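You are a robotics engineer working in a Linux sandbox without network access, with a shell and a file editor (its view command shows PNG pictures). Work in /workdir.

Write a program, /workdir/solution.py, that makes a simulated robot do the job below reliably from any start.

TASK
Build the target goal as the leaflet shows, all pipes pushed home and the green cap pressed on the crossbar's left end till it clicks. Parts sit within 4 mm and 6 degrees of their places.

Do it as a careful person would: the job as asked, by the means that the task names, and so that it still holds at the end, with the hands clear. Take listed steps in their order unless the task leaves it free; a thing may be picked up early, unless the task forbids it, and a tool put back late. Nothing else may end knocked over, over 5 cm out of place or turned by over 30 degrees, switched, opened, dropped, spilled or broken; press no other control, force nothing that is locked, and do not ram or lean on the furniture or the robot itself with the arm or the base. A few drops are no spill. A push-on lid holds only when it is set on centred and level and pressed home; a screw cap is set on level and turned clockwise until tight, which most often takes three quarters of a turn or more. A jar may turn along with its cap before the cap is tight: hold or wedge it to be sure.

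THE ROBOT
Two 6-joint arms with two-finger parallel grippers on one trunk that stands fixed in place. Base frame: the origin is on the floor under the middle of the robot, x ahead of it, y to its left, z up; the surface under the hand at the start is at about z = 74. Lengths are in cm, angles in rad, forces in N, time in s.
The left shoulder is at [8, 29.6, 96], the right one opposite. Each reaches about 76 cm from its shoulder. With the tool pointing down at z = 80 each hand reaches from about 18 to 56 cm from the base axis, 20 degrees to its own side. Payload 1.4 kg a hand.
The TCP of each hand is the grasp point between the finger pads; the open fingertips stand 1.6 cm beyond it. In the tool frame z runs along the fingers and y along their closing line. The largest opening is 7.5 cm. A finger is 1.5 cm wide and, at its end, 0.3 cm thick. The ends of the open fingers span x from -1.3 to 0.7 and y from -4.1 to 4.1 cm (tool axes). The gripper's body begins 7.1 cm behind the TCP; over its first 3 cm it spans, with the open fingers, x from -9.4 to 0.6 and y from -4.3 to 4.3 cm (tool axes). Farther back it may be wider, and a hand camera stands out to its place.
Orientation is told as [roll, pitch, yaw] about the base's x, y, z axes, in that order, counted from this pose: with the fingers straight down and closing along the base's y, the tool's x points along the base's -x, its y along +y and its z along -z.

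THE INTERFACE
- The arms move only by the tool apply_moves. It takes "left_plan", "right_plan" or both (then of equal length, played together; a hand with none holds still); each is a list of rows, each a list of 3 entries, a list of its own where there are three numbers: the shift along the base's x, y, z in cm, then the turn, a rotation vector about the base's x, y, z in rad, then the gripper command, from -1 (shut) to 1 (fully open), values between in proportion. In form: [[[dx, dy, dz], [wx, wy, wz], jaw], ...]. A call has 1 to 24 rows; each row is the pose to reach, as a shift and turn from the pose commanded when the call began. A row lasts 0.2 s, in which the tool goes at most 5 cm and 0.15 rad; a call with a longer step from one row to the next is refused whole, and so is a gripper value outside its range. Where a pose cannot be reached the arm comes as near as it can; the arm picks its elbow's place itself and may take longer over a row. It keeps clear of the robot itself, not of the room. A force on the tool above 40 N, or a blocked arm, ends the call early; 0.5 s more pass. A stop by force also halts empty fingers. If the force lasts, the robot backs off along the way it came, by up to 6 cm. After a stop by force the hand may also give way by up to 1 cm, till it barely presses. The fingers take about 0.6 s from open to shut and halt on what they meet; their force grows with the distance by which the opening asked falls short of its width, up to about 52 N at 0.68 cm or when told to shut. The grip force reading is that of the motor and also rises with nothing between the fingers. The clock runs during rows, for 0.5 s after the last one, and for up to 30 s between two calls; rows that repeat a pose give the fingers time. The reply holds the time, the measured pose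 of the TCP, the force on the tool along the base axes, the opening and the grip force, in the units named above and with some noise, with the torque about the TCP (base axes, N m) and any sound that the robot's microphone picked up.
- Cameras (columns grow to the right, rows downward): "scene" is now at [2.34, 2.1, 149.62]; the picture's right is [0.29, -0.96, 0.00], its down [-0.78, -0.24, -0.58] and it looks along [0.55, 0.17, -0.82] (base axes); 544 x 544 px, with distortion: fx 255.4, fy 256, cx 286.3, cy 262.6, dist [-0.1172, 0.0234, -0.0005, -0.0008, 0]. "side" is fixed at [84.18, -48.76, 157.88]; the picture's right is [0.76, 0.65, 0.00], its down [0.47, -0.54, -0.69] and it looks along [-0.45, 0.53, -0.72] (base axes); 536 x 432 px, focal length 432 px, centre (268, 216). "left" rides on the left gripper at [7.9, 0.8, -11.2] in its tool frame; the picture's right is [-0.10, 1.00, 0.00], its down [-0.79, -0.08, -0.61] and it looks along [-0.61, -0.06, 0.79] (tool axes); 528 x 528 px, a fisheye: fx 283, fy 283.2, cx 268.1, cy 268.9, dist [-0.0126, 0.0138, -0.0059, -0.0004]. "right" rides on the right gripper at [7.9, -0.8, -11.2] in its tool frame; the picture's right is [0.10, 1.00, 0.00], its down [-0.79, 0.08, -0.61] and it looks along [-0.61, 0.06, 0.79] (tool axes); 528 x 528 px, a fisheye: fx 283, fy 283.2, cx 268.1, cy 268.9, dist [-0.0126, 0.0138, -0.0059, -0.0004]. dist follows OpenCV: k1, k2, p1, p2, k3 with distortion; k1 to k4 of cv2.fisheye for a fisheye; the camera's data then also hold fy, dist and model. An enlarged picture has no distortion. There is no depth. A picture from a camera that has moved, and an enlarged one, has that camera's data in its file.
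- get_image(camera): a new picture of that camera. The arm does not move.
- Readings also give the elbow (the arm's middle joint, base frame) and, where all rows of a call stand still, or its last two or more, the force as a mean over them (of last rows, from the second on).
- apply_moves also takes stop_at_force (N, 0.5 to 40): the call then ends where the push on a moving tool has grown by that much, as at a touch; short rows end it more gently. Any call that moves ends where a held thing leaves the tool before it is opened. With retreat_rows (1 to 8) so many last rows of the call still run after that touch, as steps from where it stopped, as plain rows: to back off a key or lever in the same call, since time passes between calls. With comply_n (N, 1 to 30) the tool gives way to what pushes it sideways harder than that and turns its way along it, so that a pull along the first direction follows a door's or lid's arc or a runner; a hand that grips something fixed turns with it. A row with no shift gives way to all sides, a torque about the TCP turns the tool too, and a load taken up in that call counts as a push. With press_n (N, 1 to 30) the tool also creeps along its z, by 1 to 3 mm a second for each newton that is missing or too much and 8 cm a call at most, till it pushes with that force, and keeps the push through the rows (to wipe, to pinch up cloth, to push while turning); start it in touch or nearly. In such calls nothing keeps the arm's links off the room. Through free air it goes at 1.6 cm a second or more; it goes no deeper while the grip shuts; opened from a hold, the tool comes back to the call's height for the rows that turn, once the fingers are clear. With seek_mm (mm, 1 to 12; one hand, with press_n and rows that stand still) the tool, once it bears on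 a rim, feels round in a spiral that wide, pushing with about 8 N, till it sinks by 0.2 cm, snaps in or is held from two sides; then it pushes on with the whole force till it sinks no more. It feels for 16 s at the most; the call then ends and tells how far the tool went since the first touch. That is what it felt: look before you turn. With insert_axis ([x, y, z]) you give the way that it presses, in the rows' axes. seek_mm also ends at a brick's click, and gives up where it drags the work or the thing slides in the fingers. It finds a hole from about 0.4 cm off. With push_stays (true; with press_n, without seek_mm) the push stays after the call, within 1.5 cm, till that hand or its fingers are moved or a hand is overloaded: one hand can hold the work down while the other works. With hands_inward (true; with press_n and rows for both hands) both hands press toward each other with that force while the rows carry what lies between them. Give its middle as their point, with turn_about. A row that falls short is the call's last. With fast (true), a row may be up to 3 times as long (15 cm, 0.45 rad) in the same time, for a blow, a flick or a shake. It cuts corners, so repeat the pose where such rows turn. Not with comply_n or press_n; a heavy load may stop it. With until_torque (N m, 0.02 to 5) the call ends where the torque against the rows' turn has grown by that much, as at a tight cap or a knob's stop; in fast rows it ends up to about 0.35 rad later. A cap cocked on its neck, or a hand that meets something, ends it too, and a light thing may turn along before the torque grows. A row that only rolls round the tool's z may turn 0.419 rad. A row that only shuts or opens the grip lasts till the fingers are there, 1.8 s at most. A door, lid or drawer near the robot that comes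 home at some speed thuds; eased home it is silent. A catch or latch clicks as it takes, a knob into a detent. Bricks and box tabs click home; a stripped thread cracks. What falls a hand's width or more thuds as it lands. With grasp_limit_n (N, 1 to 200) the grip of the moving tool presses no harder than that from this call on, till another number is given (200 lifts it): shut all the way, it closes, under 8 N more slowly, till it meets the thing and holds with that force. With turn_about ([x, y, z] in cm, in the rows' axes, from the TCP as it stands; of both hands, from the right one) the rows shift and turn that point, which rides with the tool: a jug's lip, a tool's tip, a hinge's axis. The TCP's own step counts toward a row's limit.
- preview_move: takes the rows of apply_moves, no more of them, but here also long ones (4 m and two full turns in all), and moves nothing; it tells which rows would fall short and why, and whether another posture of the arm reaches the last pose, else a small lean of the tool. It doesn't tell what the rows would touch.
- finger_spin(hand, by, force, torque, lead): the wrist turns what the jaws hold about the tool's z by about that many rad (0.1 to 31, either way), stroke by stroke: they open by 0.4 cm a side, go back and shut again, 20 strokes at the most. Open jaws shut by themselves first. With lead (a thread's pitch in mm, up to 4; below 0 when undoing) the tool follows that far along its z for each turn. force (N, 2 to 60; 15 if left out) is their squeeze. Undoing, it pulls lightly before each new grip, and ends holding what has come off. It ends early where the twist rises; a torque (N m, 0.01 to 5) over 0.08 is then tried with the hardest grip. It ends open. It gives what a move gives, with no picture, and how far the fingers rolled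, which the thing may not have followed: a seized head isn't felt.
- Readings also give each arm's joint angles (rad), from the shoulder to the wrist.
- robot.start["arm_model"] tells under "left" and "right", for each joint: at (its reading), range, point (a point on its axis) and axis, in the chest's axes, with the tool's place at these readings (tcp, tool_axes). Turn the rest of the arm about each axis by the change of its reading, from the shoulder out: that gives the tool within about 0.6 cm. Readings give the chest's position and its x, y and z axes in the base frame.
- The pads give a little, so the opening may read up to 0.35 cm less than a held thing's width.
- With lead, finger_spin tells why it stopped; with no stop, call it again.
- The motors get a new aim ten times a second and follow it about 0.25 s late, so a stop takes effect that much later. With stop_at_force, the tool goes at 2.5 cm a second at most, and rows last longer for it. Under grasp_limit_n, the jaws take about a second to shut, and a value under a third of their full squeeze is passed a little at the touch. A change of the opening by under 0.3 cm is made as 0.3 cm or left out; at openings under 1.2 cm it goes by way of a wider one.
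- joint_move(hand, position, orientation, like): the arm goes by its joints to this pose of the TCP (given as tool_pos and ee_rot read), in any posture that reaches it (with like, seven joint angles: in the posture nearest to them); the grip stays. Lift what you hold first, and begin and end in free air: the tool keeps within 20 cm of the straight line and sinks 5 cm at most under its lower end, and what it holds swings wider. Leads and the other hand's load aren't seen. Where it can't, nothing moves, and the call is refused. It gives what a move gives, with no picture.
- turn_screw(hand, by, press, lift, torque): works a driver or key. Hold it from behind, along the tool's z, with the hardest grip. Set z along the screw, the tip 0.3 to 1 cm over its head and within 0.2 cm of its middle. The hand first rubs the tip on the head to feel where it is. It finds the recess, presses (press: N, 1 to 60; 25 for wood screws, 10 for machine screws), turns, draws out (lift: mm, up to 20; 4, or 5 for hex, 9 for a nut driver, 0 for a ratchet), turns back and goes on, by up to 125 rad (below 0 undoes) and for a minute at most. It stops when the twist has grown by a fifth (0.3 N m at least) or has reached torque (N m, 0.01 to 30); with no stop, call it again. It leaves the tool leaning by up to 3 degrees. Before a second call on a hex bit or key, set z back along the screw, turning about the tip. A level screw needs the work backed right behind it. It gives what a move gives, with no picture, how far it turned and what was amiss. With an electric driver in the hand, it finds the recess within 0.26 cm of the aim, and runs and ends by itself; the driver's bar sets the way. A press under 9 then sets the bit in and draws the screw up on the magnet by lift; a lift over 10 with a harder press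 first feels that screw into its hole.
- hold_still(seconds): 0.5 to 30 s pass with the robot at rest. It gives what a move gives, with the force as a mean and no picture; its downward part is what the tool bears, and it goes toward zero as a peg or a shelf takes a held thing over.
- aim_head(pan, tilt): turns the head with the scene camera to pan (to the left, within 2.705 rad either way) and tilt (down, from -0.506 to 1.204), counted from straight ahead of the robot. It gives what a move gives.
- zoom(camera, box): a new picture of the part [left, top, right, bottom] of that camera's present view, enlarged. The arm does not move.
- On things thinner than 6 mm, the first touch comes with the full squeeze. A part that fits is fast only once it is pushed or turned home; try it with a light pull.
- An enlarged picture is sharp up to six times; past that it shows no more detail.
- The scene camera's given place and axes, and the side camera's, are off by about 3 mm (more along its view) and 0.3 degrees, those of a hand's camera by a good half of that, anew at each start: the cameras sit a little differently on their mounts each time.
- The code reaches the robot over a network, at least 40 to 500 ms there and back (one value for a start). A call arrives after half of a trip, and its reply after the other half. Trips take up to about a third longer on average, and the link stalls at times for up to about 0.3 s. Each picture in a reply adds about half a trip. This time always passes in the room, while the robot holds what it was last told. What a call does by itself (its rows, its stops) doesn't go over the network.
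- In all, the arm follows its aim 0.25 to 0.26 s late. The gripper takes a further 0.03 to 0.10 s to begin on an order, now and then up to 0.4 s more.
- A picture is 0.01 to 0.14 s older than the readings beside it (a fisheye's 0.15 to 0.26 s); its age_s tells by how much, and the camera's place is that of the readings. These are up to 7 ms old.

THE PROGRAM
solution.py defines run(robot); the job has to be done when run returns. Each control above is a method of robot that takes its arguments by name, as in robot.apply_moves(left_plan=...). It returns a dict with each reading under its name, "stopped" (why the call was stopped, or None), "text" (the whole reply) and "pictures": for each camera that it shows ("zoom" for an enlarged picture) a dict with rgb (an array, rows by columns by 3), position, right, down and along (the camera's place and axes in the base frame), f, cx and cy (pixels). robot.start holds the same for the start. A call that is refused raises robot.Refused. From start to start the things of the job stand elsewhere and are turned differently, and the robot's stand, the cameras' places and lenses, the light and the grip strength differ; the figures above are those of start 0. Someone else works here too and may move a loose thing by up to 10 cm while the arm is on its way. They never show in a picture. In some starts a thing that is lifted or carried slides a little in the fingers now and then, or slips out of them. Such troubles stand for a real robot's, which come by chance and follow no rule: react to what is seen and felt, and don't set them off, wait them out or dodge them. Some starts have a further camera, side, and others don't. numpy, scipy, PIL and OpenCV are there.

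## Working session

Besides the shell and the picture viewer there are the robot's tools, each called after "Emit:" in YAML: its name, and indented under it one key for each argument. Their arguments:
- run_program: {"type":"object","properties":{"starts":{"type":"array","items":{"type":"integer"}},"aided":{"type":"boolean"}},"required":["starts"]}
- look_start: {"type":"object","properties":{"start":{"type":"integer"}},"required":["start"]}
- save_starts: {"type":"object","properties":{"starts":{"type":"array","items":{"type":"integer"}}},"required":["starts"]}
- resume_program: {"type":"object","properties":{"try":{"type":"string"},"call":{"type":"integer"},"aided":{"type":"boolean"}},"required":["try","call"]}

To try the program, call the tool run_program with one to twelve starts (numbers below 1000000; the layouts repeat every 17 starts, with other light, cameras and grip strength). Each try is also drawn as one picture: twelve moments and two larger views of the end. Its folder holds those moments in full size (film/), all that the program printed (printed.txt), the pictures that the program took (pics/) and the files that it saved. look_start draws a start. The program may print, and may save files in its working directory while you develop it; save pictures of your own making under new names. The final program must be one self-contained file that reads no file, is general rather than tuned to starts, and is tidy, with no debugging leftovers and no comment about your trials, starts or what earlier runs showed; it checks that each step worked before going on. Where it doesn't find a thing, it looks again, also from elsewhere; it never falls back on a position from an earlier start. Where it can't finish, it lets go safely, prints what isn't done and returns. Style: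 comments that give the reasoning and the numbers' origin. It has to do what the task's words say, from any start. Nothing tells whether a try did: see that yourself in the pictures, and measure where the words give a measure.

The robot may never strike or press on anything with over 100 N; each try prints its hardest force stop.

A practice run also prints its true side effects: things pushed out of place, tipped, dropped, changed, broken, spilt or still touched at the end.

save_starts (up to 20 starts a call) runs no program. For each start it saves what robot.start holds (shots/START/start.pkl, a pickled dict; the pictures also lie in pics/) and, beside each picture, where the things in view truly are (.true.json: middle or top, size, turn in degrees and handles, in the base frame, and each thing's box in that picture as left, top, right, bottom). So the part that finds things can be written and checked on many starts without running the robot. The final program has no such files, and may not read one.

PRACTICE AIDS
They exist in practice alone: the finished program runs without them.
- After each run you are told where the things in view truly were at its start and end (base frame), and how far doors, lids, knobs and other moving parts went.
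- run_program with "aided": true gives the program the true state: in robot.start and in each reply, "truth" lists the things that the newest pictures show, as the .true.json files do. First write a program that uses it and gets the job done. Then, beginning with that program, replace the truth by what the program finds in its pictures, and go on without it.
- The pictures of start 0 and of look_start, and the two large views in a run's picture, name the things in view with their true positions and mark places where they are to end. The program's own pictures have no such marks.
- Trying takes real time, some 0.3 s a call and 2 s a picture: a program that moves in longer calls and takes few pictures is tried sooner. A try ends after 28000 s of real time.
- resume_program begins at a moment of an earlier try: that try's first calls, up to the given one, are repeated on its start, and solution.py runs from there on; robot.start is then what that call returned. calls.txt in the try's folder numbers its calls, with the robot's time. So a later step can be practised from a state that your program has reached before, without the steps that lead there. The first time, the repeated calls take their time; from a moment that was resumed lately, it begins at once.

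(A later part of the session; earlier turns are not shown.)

```bash
cd /workdir && cat src/70_plan.py
```

```text
# ======================================================================================
# Planning: clear paths, grasps, and the way of a part from hand to hand to its seat.
# ======================================================================================

CLUTTER = 77.0               # top of the trays' rims, cradles and holders
UNSEEN = box((15, 100), (-80, 80), (TABLE, 86.5))    # as high as the tallest part stands
STANDOFF = 4.5               # a hand comes straight in from this far, and leaves so
FINGER_ROOM = 1.8            # by this much the fingers are opened wider than a part
REGRASP = 3.0                # the cost of a change of grasp; an easy posture costs about 0.5
AMPLE = 4.0                  # wider gaps are not worked out
SHYNESS = 1.2                # the robot keeps its arms farther apart than their shapes need
# More and more random postures are tried as waypoints, with less and less asked of a path:
# their number, the least heights of the fingers and of the arm, and the least gap.
EFFORTS = ((0, (81, 81), 2.5), (50, (81, 80), 2.2), (120, (79, 78), 1.0), (200, (78, 77), 0.2))
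PARKED = np.array([-0.15, -0.6, 1.2, 1.2, np.pi / 2, 0])


def cheapest_path(costs, true_cost):
    """The cheapest path from node 0 to node 1. The given costs are hopeful; an edge's true
    cost is only worked out once it lies on the best path."""
    checked = set()
    while True:
        total, before = dijkstra(costs, indices=0, return_predecessors=True)
        if np.isinf(total[1]):
            return None
        path = [1]
        while path[0] != 0:
            path.insert(0, int(before[path[0]]))
        fresh = [edge for edge in itertools.pairwise(path) if edge not in checked]
        if not fresh:
            return path
        for edge in fresh:
            checked.add(edge)
            costs[edge] = true_cost(*edge)
            if np.isinf(costs[edge]):
                break


@functools.lru_cache
def fingers_skin(opening):
    return skin_of(fingers_shape(opening), 1.8)


def backed(tool, by=STANDOFF):
    return tool @ shift(-by * Z)


class Planner(Room):
    def obstacles(self, skip=(), arms=()):
        """Parts at rest, the robot's body and the named arms with their loads, as (pose, solids)."""
        parts = [p for p in self.parts if p.known or p.hints]       # a lost part may still be there
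        parts = [p for p in parts if p not in skip and (p.holder is None or p.holder in arms)]
        fixed = ROBOT_BODY if self.known else ROBOT_BODY + [UNSEEN]
        return ([(p.pose, p.solids) for p in parts] + [(np.eye(4), fixed)] + self.stands
                + [body for arm in arms for body in arm.bodies()])

    def gaps(self, arm, q, opening, obstacles, load=None):
        """For each posture: the lowest height of fingers and load, that of the rest of the arm, and
        the gaps to the wall, from load to arm, and to each obstacle. `load` gives the points of a
        held part in the tool frame."""
        tips = fingers_skin(round(opening, 1))
        tips = tips if load is None else np.vstack([tips, load])
        points = [apply(arm.tool_at(q), np.vstack([tips, arm.palm_skin]))]
        radii = [np.zeros(len(tips)), np.full(len(arm.palm_skin), 0.5)]
        for a, b, radius in arm.limbs(q):
            n = int(norm(b[0] - a[0]) / 4) + 2
            points.append(np.linspace(a, b, n, axis=1)[:, 1:])
            radii.append(np.full(n - 1, radius + 0.7))
        points, radii, n = np.concatenate(points, axis=1), np.concatenate(radii), len(tips)
        heights, to_wall = points[..., 2] - radii, self.wall - points[..., 1] - radii
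        gaps = np.full((len(q), 4 + len(obstacles)), AMPLE)
        gaps[:, :3] = np.c_[heights[:, :n].min(axis=1), heights[:, n:].min(axis=1), to_wall.min(axis=1)]
        if load is not None:     # a long part can reach back to the arm that carries it
            gaps[:, 3] = np.min([distance_to_line(points[:, :n], a[:, None], b[:, None]) - radius - 1
                                 for a, b, radius in arm.limbs(q)], axis=(0, 2))
        low, high = (points - radii[:, None]).min(axis=(0, 1)), (points + radii[:, None]).max(axis=(0, 1))
        squares = np.sum(points ** 2, axis=2)
        for column, (T, solids) in zip(gaps.T[4:], obstacles):
            for solid in solids:
                centre, reach = apply(T, solid.centre), solid.reach + AMPLE
                if norm(centre - np.clip(centre, low, high)) < reach:
                    i, k = np.nonzero(squares - 2 * points @ centre + centre @ centre < (reach + radii) ** 2)
                    if len(i):
                        np.minimum.at(column, i, solid.distance(apply(inv(T), points[i, k])) - radii[k])
        return gaps

    def clearance(self, *details):
        """As gaps(), in short: the least of the gaps, then the two heights."""
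        gaps = self.gaps(*details)
        return np.c_[gaps[:, 2:].min(axis=1), gaps[:, :2]]

    def path(self, arm, goal, effort=len(EFFORTS)):
        """Postures, a row apart, that take an arm to a posture and are clear of everything."""
        obstacles = self.obstacles(arms=[self.other(arm)])
        load = apply(arm.part.value, arm.part.skin) if arm.part else None
        opening = arm.opening if arm.part else max(arm.opening, arm.jaw)
        ends = np.array([arm.q, goal])
        # Near its ends a path may be as tight as they are, but it may touch only what they touch.
        at_ends = self.gaps(arm, ends, opening, obstacles, load)
        things = at_ends[:, 2:-2]
        things[:] = np.minimum(things, np.maximum(things.min(axis=1, keepdims=True), 0.75))
        # The likely ways out from either end: backward, up, toward the shoulder or to its side.
        exits = arm.posture_for(np.array([
            shift(by) @ T for T in arm.tool_at(ends) for home in [unit((arm.base - T[:3, 3]) * (1, 1, 0))]
            for by in (-STANDOFF * T[:3, 2], 4 * Z, 14 * Z, 24 * Z, 14 * home + 2 * Z, 15 * arm.side * Y + 2 * Z)]))
        for count, heights, room in EFFORTS[:effort]:
            wanted = np.r_[heights, [room] * things.shape[1], [room + SHYNESS] * 2]

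            def clear(q):
                away = norm((q[:, None] - ends) * LEVERS, axis=2)
                needed = (at_ends - 0.25 + min(room, 1) / 10 * away[..., None]).min(axis=1)
                return np.all(self.gaps(arm, q, opening, obstacles, load) >= np.minimum(needed, wanted), axis=1)

            def true_length(i, j):
                line = np.linspace(nodes[i], nodes[j], int(lengths[i, j] / 1.5) + 2)
                return lengths[i, j] if clear(line[1::4]).all() and clear(line).all() else np.inf

            shares = np.clip(self.rng.uniform(-0.25, 1.25, (count, 1)), 0, 1)
            # Leaning the shoulder back or stretching the elbow lifts the hand.
            stray = self.rng.normal((0, -0.15, -0.1, 0.1, 0, 0), (0.25, 0.25, 0.3, 0.35, 0.3, 0.4), (count, 6))
            nodes = ends[0] + shares * (ends[1] - ends[0]) + stray * self.rng.uniform(0.1, 1.3, (count, 1))
            nodes = np.vstack([ends, exits, nodes])
            nodes = nodes[(arm.leeway(nodes) > 0.04) & clear(nodes) | (np.arange(len(nodes)) < 2)]
            lengths = norm((nodes[:, None] - nodes) * LEVERS, axis=2) + 1
            if path := cheapest_path(lengths, true_length):
                marks = np.r_[0, np.cumsum(lengths[path[:-1], path[1:]])]
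                shares = np.linspace(0, 1, int(marks[-1] / 3.2) + 4)[1:]
                eased = marks[-1] * (shares - 0.7 * np.sin(2 * np.pi * shares) / (2 * np.pi))
                eased = np.sort(np.r_[eased, marks[1:-1]])
                return np.array([np.interp(eased, marks, q) for q in nodes[path].T]).T
        return None

    def travel(self, arm, goal):
        postures = self.path(arm, goal)
        if postures is None:
            raise Setback(f"no clear path for the {arm.name} arm")
        self.follow(arm, postures)

    def park(self, arm):
        """Raises an arm over its own shoulder, out of the way of the other and of the head's view."""
        if np.abs(arm.q - PARKED).max() > 0.1:
            self.travel(arm, PARKED)

    def stance(self, arm, part, grasp, T, lift, obstacles, floor=0.0, spare=0.14, push=0.0):
        """The cost of holding a part with a grasp at pose T, of moving it by `lift` from there and
        of pushing it the other way; and the twin of the pose that does it best."""
        tools = T @ part.kind.twins @ grasp.tool
        way = np.linspace(0 * lift, lift, int(norm(lift) / 4) + 2)
        q = arm.posture_for(np.stack([shift(by) @ tools for by in way] + [backed(tools)], 1))
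        force = np.minimum(arm.strength(q[:, 0], -unit(lift), T[:3, 3]), push)
        strain = force[:, None] * arm.strain(q[:, 0], -unit(lift), T[:3, 3])
        pushing = q[:, 0] + strain
        leeway = np.minimum(arm.leeway(q).min(axis=1), arm.leeway(pushing) + 0.1)
        costs = (grasp.cost + 0.15 / np.maximum(leeway, 0.01) + 0.1 * np.abs(q[:, 0, 4] - np.pi / 2)
                 + norm(strain, axis=1) + (push - force) ** 2 / 30)
        # The robot refuses a command that would take the hand into its body, even as a push.
        refused = distance_to(ROBOT_BODY, apply(arm.tool_at(pushing), arm.outline)).min(axis=1) < 1 + 7 * spare
        order = [k for k in np.argsort(costs) if leeway[k] > spare and not refused[k]]
        for some in (order[:4], order[4:]):
            if some:
                (gaps, tips, body), (shut_gaps, *_) = (
                    self.clearance(arm, q[some].reshape(-1, 6), opening, obstacles).reshape(len(some), -1, 3).min(axis=1).T
                    for opening in (grasp.width + FINGER_ROOM, grasp.width))
                total = costs[some] + 0.4 / np.maximum(gaps, 0.01) + np.maximum(floor + 0.3 - tips, 0)
                total += 3 * np.maximum(CLUTTER + 1 - body, 0) ** 2
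                total[(gaps < 2 * spare) | (shut_gaps < spare - 0.14) | (tips < floor - 1.4 + 5 * spare) | (body < TABLE)] = np.inf
                if np.isfinite(total.min()):
                    return total.min(), part.kind.twins[some[total.argmin()]]
        return np.inf, None

    def meeting(self, giver, part, held, grasp, spare):
        """The cost of passing a part to the other hand, the giver's posture for it, and the twin
        of the part to which the new grasp applies."""
        taker = self.other(giver)
        relative = inv(held.tool) @ part.kind.twins @ grasp.tool
        gaps = np.full(len(relative), 2.0)
        for arms, widths, poses in (((giver, taker), (held.width, grasp.width), relative),
                                    ((taker, giver), (grasp.width, held.width), inv(relative))):
            still, moving = (round(width + FINGER_ROOM, 1) for width in widths)
            points = np.vstack([fingers_skin(moving), arms[1].palm_skin])
            for by in (0, STANDOFF):
                live = gaps > 2 * spare
                distances = distance_to(arms[0].palm + fingers_shape(still), apply(backed(poses[live], by), points))
                gaps[live] = np.minimum(gaps[live], distances.min(axis=1))
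        twins = np.flatnonzero(gaps > 2 * spare)
        offers = self.offers(giver)
        tools = giver.tool_at(offers)[:, None] @ relative[twins]
        q = taker.posture_for(np.stack([tools, backed(tools)], 2))
        leeway = np.minimum(taker.leeway(q).min(axis=2), giver.leeway(offers)[:, None])
        costs = 0.3 / np.maximum(leeway, 0.01) + 0.8 / gaps[twins] + (tools[..., 2, 3] - 90) / 30
        obstacles, load = self.obstacles(skip=[part]), apply(inv(held.tool), part.skin)
        for flat in np.argsort(costs, axis=None)[:12]:
            i, k = np.unravel_index(flat, costs.shape)
            if leeway[i, k] < spare + 0.06:
                break
            if (self.clearance(giver, offers[i:i + 1], held.width, obstacles, load) < (2.5, 81, 81)).any():
                continue
            around = obstacles + giver.bodies(offers[i])[1:]
            if (self.clearance(taker, q[i, k], grasp.width + FINGER_ROOM, around) > (1.5, 80, 80)).all():
                limbs = taker.bodies(q[i, k, 0])[1:]
                if self.clearance(giver, offers[i:i + 1], held.width, limbs, load)[0, 0] > 1:
                    return costs[i, k], offers[i], part.kind.twins[twins[k]]
        return np.inf, None, None

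    @functools.lru_cache
    def offers(self, arm):
        """Random easy postures that hold something out between the two shoulders."""
        rng = np.random.default_rng(1)
        places = rng.uniform((25, -10, 86), (46, 10, 112), (12000, 3))
        tools = pose(places, Rotation.from_quat(rng.normal(size=(len(places), 4))).as_matrix())
        q = arm.inverse(np.stack([tools, backed(tools)], 1))
        return q[arm.leeway(q).min(axis=1) > 0.25, 0][:500]

    def useful_grasps(self, part):
        """The grasps in which only the fingers' pads meet the part. Those that have been tried on it
        cost more, so that no step goes wrong in the same way over and over."""
        result = []
        for grasp in part.kind.grasps:
            fingers = fingers_skin(round(grasp.width + FINGER_ROOM, 1))
            tools = np.array([backed(grasp.tool, by) for by in (0, 2, STANDOFF)])
            if (distance_to(part.solids, apply(tools, fingers)).min() > 0.3
                    and distance_to(self.left.palm, apply(inv(tools), part.skin)).min() > 0.8):
                tries = sum(tool is grasp.tool for tool in part.tried)
                result.append(grasp._replace(cost=grasp.cost + tries ** 2))
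        return result

    def route(self, part, seat, margin=0.14):
        """The next move on the cheapest way of a part to its seat:
        ("pick", arm, grasp, twin), ("pass", posture, grasp, twin), ("put", pose) or ("fit", twin)."""
        holds = [(arm, grasp) for arm in self.arms for grasp in self.useful_grasps(part)]
        spots = self.free_spots(part, UPRIGHT) if part.reach < 6.2 and "target" not in part.name else []
        nodes = [part.holder and (part.holder, Grasp(inv(part.value), part.holder.width, 0)), None, *holds, *spots]
        obstacles = self.obstacles(skip=[part])
        costs, moves = np.full((len(nodes),) * 2, np.inf), {}
        in_hand = [i for i, node in enumerate(nodes) if isinstance(node, tuple)]

        def spare(i):
            """A planned grasp needs more to spare than the present one, as it won't come out exactly."""
            return margin if i else margin / 2

        for i in in_hand:
            arm, grasp = nodes[i]
            if not part.holder:
                costs[0, i], twin = self.stance(arm, part, grasp, part.pose, self.lift(part), obstacles, self.floor(part), spare(0))
                moves[0, i] = "pick", arm, grasp, twin
            if arm.name in seat.hands:
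                costs[i, 1], twin = self.stance(arm, part, grasp, seat.pose, seat.lift, obstacles, 0, spare(i), seat.force)
                moves[i, 1] = "fit", twin
            for j in in_hand:
                if j and nodes[j][0] is not arm:
                    costs[i, j] = REGRASP + 2 + nodes[j][1].cost
            for j, spot in enumerate(spots, 2 + len(holds)):
                cost, twin = self.stance(arm, part, grasp, spot, 3 * Z, obstacles, TABLE + 0.9, spare(i))
                if twin is not None:
                    costs[i, j], costs[j, i] = cost + REGRASP, cost if i else np.inf
                    moves[i, j] = "put", spot @ twin

        def true_cost(i, j):
            if i in in_hand and j in in_hand:
                cost, posture, twin = self.meeting(nodes[i][0], part, nodes[i][1], nodes[j][1], spare(i))
                moves[i, j] = "pass", posture, nodes[j][1], twin
                return costs[i, j] + max(cost - 1.8, 0)
            return costs[i, j]

        path = cheapest_path(costs, true_cost)
        if path:
            return moves[0, path[1]]
        if margin > 0.1:
            return self.route(part, seat, 0.05)
        if part.hints:           # it may have been mistaken for something else
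            part.lose()
        raise Setback(f"no way to bring the {part.name} to its place")

    @staticmethod
    def lift(part):
        """How a part is lifted clear of its pegs, holder or cradles."""
        return Z * (8 if part.name == "net" else 4.5)

    @staticmethod
    def floor(part):
        """The height of the table or tray on which a part lies."""
        return min(apply(part.pose, part.skin)[:, 2].min(), TRAY)

    def free_spots(self, part, rest):
        """Poses on the bare table in front of the frame where a part can be set down."""
        points = apply(rest, part.skin)
        rest = shift((*-apply(rest, part.middle)[:2], TABLE - points[:, 2].min())) @ rest
        yaws = (0,) if part.round and abs(rest[2, 2]) > 0.5 else (-45, 0, 45, 90)
        for x, y in itertools.product((-14, -17, -11), (0, 4, -4)):
            spots = [pose((*self.frame.centre[:2] + (x, y), 0), rot(Z * yaw * DEG)) @ rest for yaw in yaws]
            spots = [spot for spot in spots if all(distance_to(solids, apply(inv(T) @ spot, part.skin)).min() > 2
                                                   for T, solids in self.obstacles(skip=[part]))]
            if spots:
                return spots
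        return []

    def face(self, arm, point, avoid, also=(), lowest=80):
        """Takes an arm to where its camera sees a point well, if possible across the directions
        to `avoid`, clear of `also` too and above the height `lowest`. Tells whether it could."""
        yaw, dip, distance, up, aside, roll = np.array(list(itertools.product(
            np.arange(-150, 151, 15) * DEG, np.array([12, 25, 40, 60]) * DEG, (19, 25, 33, 44),
            (-0.3, 0.05), (-0.45, 0, 0.45), (-1.2, 0, 1.2)))).T
        # The line of sight passes the fingertips on the camera's side, so they hide nothing.
        sights = tool_axes(yaw, np.pi / 2 - dip)
        R = sights @ spin(Z, roll) @ spin(-Y, up) @ spin(X, aside)
        eyes = point - distance[:, None] * sights[..., 2]
        q = arm.posture_for(pose(eyes - R @ arm.camera.value[:3, 3], R))
        leeway = arm.leeway(q)
        costs = distance / 25 + 0.1 / np.maximum(leeway, 0.01) + np.abs(dip - 0.4) + 0.3 * np.abs(aside)
        costs += 2.5 * np.sum((sights[..., 2] @ unit(np.atleast_2d(avoid)).T) ** 2, axis=1)
        costs += self.setbacks * np.cos(2 * yaw + 4 * dip + self.rng.uniform(0, 7)) / 4     # try elsewhere
        obstacles = self.obstacles(arms=[self.other(arm)])
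        order = [k for k in np.argsort(costs) if leeway[k] > 0.12]
        cut_off = []
        for some in (order[k:k + 30] for k in range(0, len(order), 30)):
            for k, room in zip(some, self.clearance(arm, q[some], arm.jaw, [*obstacles, *also])):
                # The point lies within a part, so test the sight of places just in front of it.
                marks = point + np.array([(0, 0, -3.5), (1, 1.3, -3.5), (1, -1.3, -3.5), (-1.5, 0, -3.5)]) @ sights[k].T
                if (len(cut_off) > 4 or any(norm(eyes[k] - eye) < 12 for eye in cut_off) or (room < (2.4, lowest, lowest)).any()
                        or hidden(marks, eyes[k], [(*obstacle, 0.2) for obstacle in obstacles]).any()):
                    continue
                postures = self.path(arm, q[k], effort=2)
                if postures is not None:
                    self.follow(arm, postures)
                    return True
                cut_off.append(eyes[k])
        return False
```

```bash
cd /workdir && sed -n 1,300p src/80_job.py
```

```text
# ======================================================================================
# Handling the parts.
# ======================================================================================

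TRIES = 6                    # for each step
FIRM, LIGHT = 32, 4          # N for push fits (they take up to about 25) and for loose ones


class Seat:
    """Where a part belongs. It goes in along its own -z and takes `force` N to go home.

    `mouths` lists for each opening or pipe end that it meets: the host, the point of the host,
    and the point of the part that arrives there when `depth` cm are still to go. `play` is how
    far off it may arrive. `halfway` is a seat on its way in, where it rests for a new grasp."""

    def __init__(self, frame, mouths, depth, force, play, axes=np.eye(3), hands=("left", "right"), halfway=None):
        self.frame, self.axes, self.hands, self.halfway = frame, axes, hands, halfway
        self.depth, self.force, self.play = depth, force, play
        self.hosts, self.points, tips = zip(*mouths)
        self.tips = np.array(tips, float)
        self.entry = depth + np.ptp(self.tips[:, 2])     # the way to go at the very first mouth

    @property
    def mouths(self):
        return np.array([apply(host.pose, point) for host, point in zip(self.hosts, self.points)])

    @property
    def pose(self):
        R, mouths = self.frame.pose[:3, :3] @ self.axes, self.mouths
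        R = rot(swing(R @ (self.tips[-1] - self.tips[0]), mouths[-1] - mouths[0])) @ R
        return pose(mouths.mean(axis=0), R) @ shift(-self.tips.mean(axis=0) - self.depth * Z)

    @property
    def lift(self):
        return self.pose[:3, 2] * (self.entry + 2.5)

    def offset(self, part):
        """The part's shift and turn from its place, in the seat's axes."""
        T = inv(self.pose) @ part.pose
        return T[:3, 3], swing(Z, T[:3, 2]) if part.round else rotvec(T[:3, :3])

    def height(self, part):
        return self.offset(part)[0][2]

    def engages(self, part, lead=-0.2):
        """Whether the part is past the first mouth, or less than `lead` short of it."""
        place, tilt = self.offset(part)
        return part.known and -2 < place[2] < self.entry + lead and norm(place[:2]) < 3 and norm(tilt) < 0.2

    def bears(self, part):
        """Whether the part is in far enough to be let go; a push fit grips after about 0.5 cm."""
        enough = min(self.depth - 0.7, np.inf if self.force == FIRM else 1.5)
        return self.engages(part) and (self.halfway or self).height(part) < enough

    def in_line(self, part, height, aside=(0, 0)):
        """The part's pose when it is lined up and has this far to go."""
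        goal = self.pose @ shift((*aside, height))
        if part.round:
            goal[:3, :3] = rot(swing(part.pose[:3, 2], goal[:3, 2])) @ part.pose[:3, :3]
        return goal


class Worker(Planner):
    seat = None              # the one that is being filled
    trouble = None           # what went wrong in the last try

    def review(self, view):
        """Checks in a view from the head that things are where they were."""
        for part, result in self.orient(view, self.known).items():
            if result.share <= FITS and part.parent is None and self.in_sight(view, part) > 0.6:
                if self.measure(part, ["scene"]).share <= FITS:
                    part.lose()

    def survey(self):
        """Looks over the whole table with the head's camera for whatever is missing."""
        for arm in self.arms:
            self.park(arm)
        tiles = [self.snap("scene", [(45, y, TRAY)], 35) for y in (38, 0, -38)]
        for view in tiles:
            self.review(view)
        if not self.leaflet.known:       # its drawings could be taken for parts
            self.search(self.leaflet, [self.snap("scene")], 0.5)
        self.search_all(self.pieces, tiles)

    def overlook(self, arm, point, avoid):
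        """Looks at a stretch of the table from a hand, which also teaches the arm's errors."""
        if self.face(arm, point, avoid, lowest=89):
            self.orient(self.snap(arm.name), self.known)
            if not all(part.known for part in self.pieces):
                distance = norm(point - arm.camera.pose[:3, 3])
                self.search_all(self.pieces, [self.snap(arm.name, [point], 0.48 * distance)])

    def find(self, parts):
        """Makes sure that these parts are known: looks from the head, then from the hands."""
        if not all(part.known for part in self.pieces):
            self.survey()
        spots = [np.array([x, y, TRAY]) for x in (30, 55) for y in (48, 24, 1, -1, -24, -48)]
        for part in parts:
            last = part.centre
            for spot in sorted(spots, key=lambda spot: norm(spot - last)):
                if not part.known:
                    arm = self.left if spot[1] > 0 else self.right
                    self.park(self.other(arm))
                    self.overlook(arm, spot, spot - self.scene.pose[:3, 3])
            if not part.known:
                raise Setback(f"the {part.name} is nowhere to be seen")

    def check_grip(self, arm):
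        """Measures how a part sits in the fingers, between which it may have slid or swung."""
        if not arm.holds():
            raise Setback(f"the {arm.part.name} has slipped out")
        arm.part.unsettle(0.5)
        self.locate([self.snap(arm.name)], arm.part)

    def measure(self, part, cameras):
        """Looks at the whole of a part, and returns its Fit."""
        part.unsettle(0.5)
        return self.locate([self.snap(name, apply(part.pose, part.skin), 3.5) for name in cameras], part)

    def reach(self, arm, part, grasp):
        """Brings the open fingers around a part."""
        part.tried.append(grasp.tool)
        arm.jaw = min(grasp.width + FINGER_ROOM, FULL_OPENING)
        self.travel(arm, arm.posture_for(backed(part.pose @ grasp.tool)))
        for attempt in range(5):
            if self.measure(part, [arm.name]).share < ABSENT and not (attempt or part.parent):
                part.lose()
                raise Setback(f"the {part.name} is not where it was")
            tool = part.pose @ grasp.tool
            if part.parent is None:          # keep the fingertips off the table
                lowest = apply(tool, fingers_skin(round(arm.jaw, 1)))[:, 2].min()
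                tool = shift(Z * max(self.floor(part) + 0.25 - lowest, 0)) @ tool
            distance, angle = gap(arm.hand.pose, tool)
            if distance < 0.12 + 0.06 * attempt and angle < 2 * DEG:
                return
            if not attempt and gap(arm.hand.pose, backed(tool))[0] > 0.5:
                self.glide(arm, backed(tool))
            self.glide(arm, tool, 1.0)
        if gap(arm.hand.pose, tool)[0] > 0.8:
            raise Setback(f"something keeps the fingers from the {part.name}")

    def close(self, arm, part, grasp):
        self.grip(arm, 0, part.kind.squeeze)
        arm.width, arm.anchor = grasp.width, arm.motors
        if not arm.holds():
            if part.hints:       # something else may have been taken for it
                part.lose()
            raise Setback(f"the fingers missed the {part.name}")
        part.attach(arm.hand)
        part.holder, arm.part = arm, part
        part.hints, part.refuted = [], []
        if part.fitted:          # the goal holds it, and the hand gives way
            part.loosen(0.1, 0)
            return
        # The closing fingers centre the part and square it up between their pads.
        part.loosen((0.05, 0.3, 0.05), np.array([2, 0.7, 2]) * DEG, arm.hand.pose)
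        marks = apply(grasp.tool, [(0, 0, 0), (3, 0, 0), (0, 0, 3)])
        part.pin(marks * Z if part.round else marks, arm.hand, Y, 0, 0.06)
        part.as_grasped = part.value

    def let_go(self, arm):
        """Opens the fingers and draws the hand back."""
        part, arm.part = arm.part, None
        if part and part.holder is arm:
            part.holder = None
            part.attach(self.frame if part.fitted else None)
        self.grip(arm, arm.opening + FINGER_ROOM)
        self.glide(arm, backed(arm.hand.pose))

    def pick(self, part, arm, grasp, twin):
        self.park(self.other(arm))
        part.relabel(twin)
        self.reach(arm, part, grasp)
        self.close(arm, part, grasp)
        self.glide(arm, shift(self.lift(part)) @ arm.hand.pose, 0.8)
        self.check_grip(arm)

    def hand_over(self, part, posture, grasp, twin):
        giver, taker = part.holder, self.other(part.holder)
        self.park(taker)
        self.travel(giver, posture)
        part.relabel(twin)
        self.reach(taker, part, grasp)
        self.close(taker, part, grasp)
        self.let_go(giver)
        self.check_grip(taker)
        self.park(giver)

    def put(self, part, spot):
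        arm = part.holder
        self.travel(arm, arm.posture_for(shift(3 * Z) @ spot @ inv(part.value)))
        self.check_grip(arm)
        self.glide(arm, spot @ inv(part.value), 0.5)
        self.let_go(arm)

    def bring(self, part, seat):
        """Gets a part into a hand that can fit it."""
        for _ in range(8):
            action, *details = self.route(part, seat)
            if action == "fit":
                return part.relabel(inv(details[0]))
            {"pick": self.pick, "pass": self.hand_over, "put": self.put}[action](part, *details)
        raise Setback(f"no grasp of the {part.name} suits its place")

    def steer(self, part, goal, lever, slant):
        """Makes a small move of a held part. Each joint that moves adds its scatter, so only
        those are used that are worth it. A turn counts like the shift that it gives at `lever`;
        an error along the goal's z counts less, and `slant` skews that direction."""
        arm, T = part.holder, part.pose
        weights = np.diag([1, 1, 0.3, lever, lever, 0.5 if part.round else lever])
        weights[:2, 2] = -slant
        weights = weights @ np.kron(np.eye(2), goal[:3, :3].T)
        J = weights @ arm.twists(arm.q, T[:3, 3])
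        miss = weights @ np.r_[goal[:3, 3] - T[:3, 3], rotvec(goal[:3, :3] @ T[:3, :3].T)]
        options = []
        for used in itertools.product((0, 1), repeat=6):
            K = J * used
            step = np.linalg.solve(K.T @ K + 0.3 * np.eye(6), K.T @ miss)
            options.append((np.sum((miss - K @ step) ** 2) + np.sum((K * SCATTER) ** 2) / 2, tuple(step)))
        step = np.clip(min(options[1:])[1], np.minimum(arm.low + 0.04 - arm.q, 0), np.maximum(arm.high - 0.04 - arm.q, 0))
        self.follow(arm, np.linspace(arm.q, arm.q + step, int(norm(step * LEVERS) / 0.4) + 2)[1:])

    def watch(self, part, seat, cameras):
        """Looks at a held part and the mouths of its seat; tells whether both were made out."""
        goal = [other for other in self.known if other.fitted]
        for other in goal[1:]:
            other.unsettle(0.3)
        stretch = np.outer((-2, np.clip(seat.height(part) - seat.depth + 1.5, 4, 7)), seat.pose[:3, 2])
        views = [self.snap(name, mouth + stretch, 2.5) for name, mouth in itertools.product(cameras, seat.mouths)]
        around = [item for view in views for item in self.orient(view, goal).items()]
        hosts = [item for item in around if item[0] in seat.hosts] or around     # the part may hide them
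        result = overall(self.refit(views, [part], part.unsettle).values())
        return result.points and result.share > FITS and any(seen.share > FITS for _, seen in hosts)

    @staticmethod
    def sweep(part, seat, force):
        """The bodies of an arm that has a part home, and where its command lies when it pushes.
        The robot refuses a command that would bring the arms together, even if it is only a push."""
        arm = part.holder
        home = arm.posture_for(seat.in_line(part, 0) @ inv(part.value))
        way, at = -seat.pose[:3, 2], seat.pose[:3, 3]
        strain = min(force, arm.strength(home, way, at)) * arm.strain(home, way, at)
        return [body for share in (0, 0.5, 1) for body in arm.bodies(home + share * strain)]

    def post_helper(self, part, seat, force):
        """Sends the other hand to watch the seat; returns the names of the cameras to use."""
        arm, helper, mouth = part.holder, self.other(part.holder), seat.mouths[0]
        if helper.part:
            return [arm.name, "scene"]
        if helper is self.right:
            mouth = seat.mouths[-1]
        # A hand doesn't see the far end of the crossbar that it holds.
        cameras = [arm.name, "scene"] if part.name == "crossbar" else [arm.name]
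        sights = [mouth - self.cameras[name].pose[:3, 3] for name in cameras]
        if not self.face(helper, mouth, sights, self.sweep(part, seat, force)):
            self.park(helper)
            return [arm.name, "scene"]
        self.orient(self.snap(helper.name), self.known)
        return cameras + [helper.name]

    def enter(self, part, seat, cameras):
        """Lines a held part up just short of a mouth and puts it in."""
        arm = part.holder
        lever = max(4.0, norm(seat.tips, axis=1).max())
        pokes = 0
        for attempt in range(16):
            if not self.watch(part, seat, cameras):
                part.rewind()
                if not self.watch(part, seat, cameras):
                    raise Setback(f"the {part.name} cannot be made out at its place")
            place, tilt = seat.offset(part)
            height = place[2] - seat.depth
            # A push fit takes only 0.1 to 0.4 cm freely.
            if height < (-0.1 if pokes > 1 and seat.force == FIRM else -0.2) and norm(place[:2]) < 0.3:
                return
            # The surest way in is an arc of one shoulder joint alone, aimed through the mouth,
            # unless the part already runs in another mouth.
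            arcs = arm.twists(arm.q, part.pose[:3, 3])[:3, :2].T @ seat.pose[:3, :3]
            arc = max(arcs, key=lambda way: abs(unit(way)[2]))
            slant = arc[:2] / arc[2] if norm(arc[:2]) < 0.8 * abs(arc[2]) and not seat.halfway else np.zeros(2)
            # If it keeps landing on the rim the pictures mislead, so it feels round in a spiral.
            aside = 0.08 * np.sqrt(max(pokes - 1, 0)) * rot(2.4 * pokes * Z)[:2, 0]
            misses = (place + np.cross(tilt, seat.tips))[:, :2] - slant * height - aside
            ready = height < 0.8 and max(norm(misses, axis=1).max() / seat.play, norm(tilt) / (2 * DEG)) < 1 + attempt / 8
            aim = -0.6 if ready else max(0.35, height / 3)
            self.steer(part, seat.in_line(part, seat.depth + aim, slant * aim + aside), lever, slant)
            pokes += ready
            if ready and seat.force and seat.height(part) > seat.depth - 0.4:
                self.press(part, seat, LIGHT)
        raise Setback(f"the {part.name} does not go in")

    def press(self, part, seat, force):
        """Leans on a held part with a force along its seat, and keeps it in line."""
        arm = part.holder
        q = arm.posture_for(seat.in_line(part, seat.height(part)) @ inv(part.value))
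        push, at = -force * seat.pose[:3, 2], part.pose[:3, 3]
        commands = {arm: arm.aim(arm.motors_for(q, arm.slack)) + arm.strain(q, push, at)}
        if backer := seat.hosts[0].holder:
            commands[backer] = backer.aim(backer.anchor) + backer.strain(backer.q, -push, at)
        self.send({a: [*np.linspace(a.command, goal, 4)[1:], goal, goal] for a, goal in commands.items()})
```

```bash
cd /workdir && sed -n 300,600p src/80_job.py
```

```text
        self.send({a: [*np.linspace(a.command, goal, 4)[1:], goal, goal] for a, goal in commands.items()})

    def slide(self, part, seat, until):
        """Moves a loosely fitting part along its seat, a short way at a time, unless it is stopped."""
        for _ in range(14):
            goal = np.clip(until, seat.height(part) - 3, seat.height(part) + 3)
            self.glide(part.holder, seat.in_line(part, goal) @ inv(part.value), 0.6)
            if goal == until or abs(seat.height(part) - goal) > 1:
                return

    def push_home(self, part, seat, least):
        """Raises the push whenever the part stops, till it stands at its full depth under well
        more than it took to move it, and eases off again."""
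        way, at = seat.pose[:3, 2], seat.pose[:3, 3]
        strength = min(arm.strength(arm.q, way, at) for arm in self.arms if arm.part)
        force, moved_at, most = 4, 4, min(seat.force, strength)
        for _ in range(30):
            before = seat.height(part)
            self.press(part, seat, force)
            # At full strength the links bend by about 1.3 cm, which the readings take for depth.
            to_go = seat.height(part) + 1.3 * force / strength
            if self.clicked:
                break
            if before - seat.height(part) > 0.5 and before > -0.3:
                moved_at = force
            elif force >= most or to_go < 0.3 and force >= max(moved_at + 8, least):
                break
            else:
                force = min(force + 4, most)
        self.press(part, seat, force / 4)
        self.press(part, seat, 0)

    def take_hold(self, part, arms, away, push, to_go=0.0):
        """Grips a part that is on the goal, ready to push it so far against the direction `away`."""
        obstacles, home = self.obstacles(skip=[part]), shift(-to_go * away) @ part.pose
        options = [(*self.stance(arm, part, grasp, home, (to_go + 0.5) * away, obstacles, 0, 0.07, push), arm, grasp)
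                   for arm in arms for grasp in self.useful_grasps(part)]
        # A grasp near the outer end leaves the most room, also for the other hand.
        _, twin, arm, grasp = min(options, key=lambda o: o[0] - 0.1 * apply(home, o[3].tool[:3, 3] * Z) @ away)
        if twin is None:
            raise Setback(f"no hand can hold the {part.name}")
        if not self.other(arm).part:
            self.park(self.other(arm))
        grasp = grasp._replace(tool=twin @ grasp.tool)
        self.reach(arm, part, grasp)
        self.close(arm, part, grasp)

    def inspect(self, part, seat, cameras):
        """Checks that a part that has been let go sits in its place, well within 4 mm and 6 degrees."""
        # Its end was hard to see between the fingers, so its depth is measured anew.
        part.loosen((0.1, 0.1, 0.3 + abs(seat.height(part)) / 2), 1 * DEG, seat.pose)
        if self.measure(part, cameras).share < ABSENT:
            part.lose()
            raise Setback(f"the {part.name} is not where it was put")
        place, tilt = seat.offset(part)
        # A target that has tipped against the side of its slot is worth one more try.
        most_tilt = 2.7 if "target" in part.name and not self.setbacks else 5
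        if place[2] > 0.25 or norm(place[:2]) > 0.45 or norm(tilt) > most_tilt * DEG:
            raise Setback(f"the {part.name} is not home")

    def insert(self, part, seat):
        """Takes a part from wherever it is, perhaps half way in, as far into a seat as it goes freely.
        Returns the names of the cameras that show it there."""
        axis, host = seat.pose[:3, 2], seat.hosts[0]
        if not seat.engages(part):
            self.bring(part, seat)
        elif not part.holder:
            self.take_hold(part, [arm for arm in self.arms if arm.name in seat.hands], axis, seat.force, max(seat.height(part), 0))
        arm = part.holder
        if not seat.engages(part):
            if not host.holder:
                self.park(self.other(arm))
            # In a new posture the hand may be 2 cm off, so it stops farther out if it can.
            far, near = (arm.posture_for(shift(seat.lift + by * axis) @ seat.pose @ inv(part.value)) for by in (1.5, 0))
            self.travel(arm, far if arm.leeway(far) > 0.05 else near)
        # The crossbar slides freely in the tees, so the other hand holds it against the cap.
        if host.name == "crossbar" and not host.holder:
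            self.take_hold(host, [self.other(arm)], -axis, seat.force)
        for other in self.known:
            if other.parent is self.frame:
                other.unsettle()
        self.check_grip(arm)
        cameras = self.post_helper(part, seat, LIGHT)
        if seat.height(part) > seat.depth - 0.2:
            self.enter(part, seat, cameras)
        if seat.force < FIRM:
            self.slide(part, seat, 0)
        return cameras

    def install(self, part, seat):
        """Takes a part all the way home, and checks that it stays there."""
        if seat.halfway and not seat.engages(part):
            self.insert(part, seat.halfway)
            if not seat.bears(part):
                raise Setback(f"the {part.name} sticks")
            self.let_go(part.holder)
        cameras = self.insert(part, seat)
        arm, helper, host = part.holder, self.other(part.holder), seat.hosts[0]
        if self.clearance(helper, helper.q[None], helper.jaw, self.sweep(part, seat, seat.force))[0, 0] < 1.8:
            cameras = self.post_helper(part, seat, seat.force)
        if seat.force:
            self.push_home(part, seat, FIRM if host.holder or self.setbacks else 0)
        arm.hand.loosen(0.1, 0.3 * DEG)
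        self.measure(part, cameras)
        if not seat.bears(part) or host.holder and not self.clicked:
            raise Setback(f"the {part.name} does not go home")
        self.let_go(arm)
        self.inspect(part, seat, cameras)
        part.fitted = True
        part.attach(self.frame)
        if host.holder:
            self.let_go(host.holder)

    def lean(self, top):
        """How far the part on top of a post is from standing over the post's socket."""
        place = apply(inv(self.frame.pose), top.centre)
        return self.frame.pose[:3, :2] @ (place[:2] - np.sign(place[:2]) * (HALF_DEPTH, HALF_WIDTH))

    def gauge(self, top, arms, avoid=None):
        """Looks at a post from these hands, and returns its lean. Given a direction to avoid, each
        hand first goes to look across it, or across the other's line of sight."""
        goal, middle = [part for part in self.known if part.fitted], top.centre - 8 * Z
        for part in goal[1:]:
            part.loosen((0.15, 0.15, 0.02), 0.6 * DEG, shift(part.centre))
        for arm in arms:
            if not top.holder:
                self.park(self.other(arm))
            if avoid is None or self.face(arm, middle, avoid, lowest=84):
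                self.orient(self.snap(arm.name), goal)
                self.orient(self.snap(arm.name, [middle], 11), goal)
                avoid = None if avoid is None else middle - arm.camera.pose[:3, 3]
        return self.lean(top)

    def straighten(self, top):
        """A post can lean by 3 degrees in its socket and stays as it was last pushed, which may take
        its top over 4 mm from its place. It is eased back by a pull that grows till it moves."""
        nearest_first = sorted(self.arms, key=lambda arm: arm.side * (self.frame.centre - top.centre)[1])
        for _ in range(3):
            if norm(self.gauge(top, nearest_first, X)) < 0.2:
                return
            self.take_hold(top, self.arms, Z, push=0)
            arm, pull, frame_at = top.holder, np.zeros(3), self.frame.centre
            self.gauge(top, [self.other(arm)], self.lean(top))
            # The arm's play and bending read like a move of the post, so the cameras have the last word.
            for _ in range(6):
                if norm(self.lean(top)) < 0.1 or norm(pull) > 8 or norm(self.frame.centre - frame_at) > 0.5:
                    break
                for _ in range(8):
                    if norm(self.lean(top)) > 0.05:
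                        pull -= 0.3 * unit(self.lean(top))
                        self.send({arm: [arm.aim(arm.anchor) + arm.strain(arm.q, pull, top.centre)] * 2})
                self.gauge(top, self.arms)
            self.let_go(arm)

    def withdraw(self, part, seat):
        """Draws a held part back from a seat that it didn't go into, as far as the arm can."""
        if self.measure(part, [part.holder.name, "scene"]).share < ABSENT:
            part.rewind()
            self.measure(part, [part.holder.name, "scene"])
        with contextlib.suppress(Setback):
            self.slide(part, seat, seat.entry + 2.5)
        if "cap" in part.name and part.was_lost:     # its ends look alike, so it may be the other one
            part.relabel(turn(Y * np.pi, part.middle))

    def recover(self):
        """After a setback: notes what has slipped out, and gets both arms free to move."""
        seat = self.seat
        for arm in self.arms:
            if arm.part:
                self.grip(arm, 0, arm.part.kind.squeeze)      # this also ends any push
        for arm in self.arms:
            part = arm.part
            if part and part.holder is arm and not part.fitted:
                if not arm.holds():
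                    part.lose()
                    part.hints.append(seat.pose)
                elif not seat.bears(part):
                    if seat.engages(part, 2):
                        self.withdraw(part, seat)
                    continue
            if arm.jaw == 0:
                self.let_go(arm)

    def persist(self, action, *details):
        """Carries out one step, trying again after each setback; tells whether it worked."""
        self.clicked = False
        for self.setbacks in range(TRIES):
            try:
                if self.trouble:
                    self.recover()
                action(*details)
                self.trouble = None
                return True
            except (Setback, self.robot.Refused, np.linalg.LinAlgError) as trouble:
                self.trouble = str(trouble) or "a call was refused"
        print("Giving up:", self.trouble)
        return False

    def add(self, name, seat):
        """Looks whether things have been moved, and fits the nearest part of that name."""
        self.seat = seat
        like = [part for part in self.parts if part.name == name and not part.fitted]
        self.review(self.snap("scene", [part.centre for part in self.pieces], 10))
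        self.find([self.frame] + like)
        self.install(min(like, key=lambda part: (not part.holder, norm(part.centre - seat.mouths[0]))), seat)

    def prepare(self):
        """Finds all parts, and lets each hand see them from two sides."""
        self.read(self.robot.aim_head(pan=0.0, tilt=1.0))
        self.snap("scene")
        self.find(self.pieces)
        for arm in self.arms:
            self.orient(self.snap(arm.name), self.known)
            for aside, avoid in ((0, X), (27, Y)):
                self.overlook(arm, self.frame.centre + arm.side * aside * Y + 3 * Z, avoid)
            self.park(arm)
        self.find(self.pieces)

    def fitted(self, name):
        """The parts of that name on the goal, from left to right."""
        return sorted((p for p in self.parts if p.name == name and p.fitted), key=lambda p: -p.centre[1])

    def steps(self):
        """The leaflet's steps in order: yields a part's name and its seat."""
        frame, fitted, origin = self.frame, self.fitted, np.zeros(3)

        def sockets(name, x):
            for y in (HALF_WIDTH, -HALF_WIDTH):
                yield name, Seat(frame, [(frame, (x, y, SOCKET_TOP), origin)], SOCKET_TOP - SOCKET_FLOOR, FIRM, 0.08)

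        def posts(name, host, length, depth, force, play):
            for pipe in fitted(host):
                yield name, Seat(frame, [(pipe, length * Z, origin)], depth, force, play)

        yield from sockets("short pipe", HALF_DEPTH)
        tops = [(pipe, SHORT * Z, y * Y) for pipe, y in zip(fitted("short pipe"), (HALF_WIDTH, -HALF_WIDTH))]
        yield "net", Seat(frame, tops, SOCKET_FLOOR + SHORT - SOCKET_TOP, LIGHT, 0.12)
        yield from posts("black cap", "short pipe", SHORT, CAP_DEPTH, FIRM, 0.08)
        # The tall target goes in last, as it would be in the way of the hand.
        for colour, y in (("yellow", SLOT_PITCH), ("orange", -SLOT_PITCH), ("blue", 0)):
            yield colour + " target", Seat(frame, [(frame, (SLOT_X, y, SLOT_TOP), origin)], SLOT_TOP - PLATE, 8, 0.06)
        yield from sockets("long pipe", -HALF_DEPTH)
        yield from posts("pad", "long pipe", LONG, SOCKET_FLOOR + LONG - SOCKET_TOP, LIGHT, 0.12)
        yield from posts("tee", "long pipe", LONG, TEE_DEPTH, FIRM, 0.08)
        # No one grasp spans the crossbar's whole way, so it is let go where it balances in the right tee.
        # It is never pushed, as that would tip the posts.
        (left, right), mouth, along = fitted("tee"), (0, -TEE_HALF, TEE_AXIS), rot(X * np.pi / 2)
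        halfway = Seat(frame, [(right, mouth, origin)], BAR_BALANCE + TEE_HALF, 0, 0.12, along, ["right"])
        barrels = [(left, mouth, origin), (right, mouth, 2 * HALF_WIDTH * Z)]
        yield "crossbar", Seat(frame, barrels, BAR_SHAFT - 2 * HALF_WIDTH, 0, 0.12, along, ["right"], halfway)
        yield "green cap", Seat(frame, [(fitted("crossbar")[0], origin, origin)], CAP_DEPTH, FIRM, 0.08, rot(-X * np.pi / 2), ["left"])

    def set_down(self, part):
        """Lays a held part on a free spot of the table, if need be just as it hangs in the hand."""
        arm, obstacles = part.holder, self.obstacles(skip=[part])
        held = Grasp(inv(part.value), arm.width, 0)
        hanging = [pose(R=tool_axes(0, pitch)) @ part.value for pitch in (0, 0.5)]
        self.park(self.other(arm))
        for rest in part.kind.rests + hanging:
            for spot in self.free_spots(part, rest):
                _, twin = self.stance(arm, part, held, spot, 3 * Z, obstacles, TABLE, 0.07)
                if twin is not None:
                    return self.put(part, spot @ twin)
        raise Setback(f"no place to set the {part.name} down")

    def stand_back(self):
        """Empties both hands and draws them back."""
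        for arm in self.arms:
            if arm.part:
                self.set_down(arm.part)
        for arm in self.arms:
            self.park(arm)

    def missing(self):
        """The names of the parts that were never fitted, or that the head no longer sees on the goal."""
        view = self.snap("scene", [self.frame.centre + 8 * Z], 22)
        results = self.orient(view, self.known)
        gone = [part for part, result in results.items() if result.share < ABSENT and self.in_sight(view, part) > 0.6]
        return [part.name for part in self.pieces if not part.fitted or part in gone]


def run(robot):
    worker = Worker(robot)
    if worker.persist(worker.prepare) and all(worker.persist(worker.add, *step) for step in worker.steps()):
        for top in worker.fitted("black cap") + worker.fitted("tee"):
            worker.persist(worker.straighten, top)
    if not worker.persist(worker.stand_back):
        print("The hands may not be clear.")
    missing = worker.missing()
    print("Not fitted: " + ", ".join(missing) if missing else "The goal is built, and the green cap has clicked.")
```

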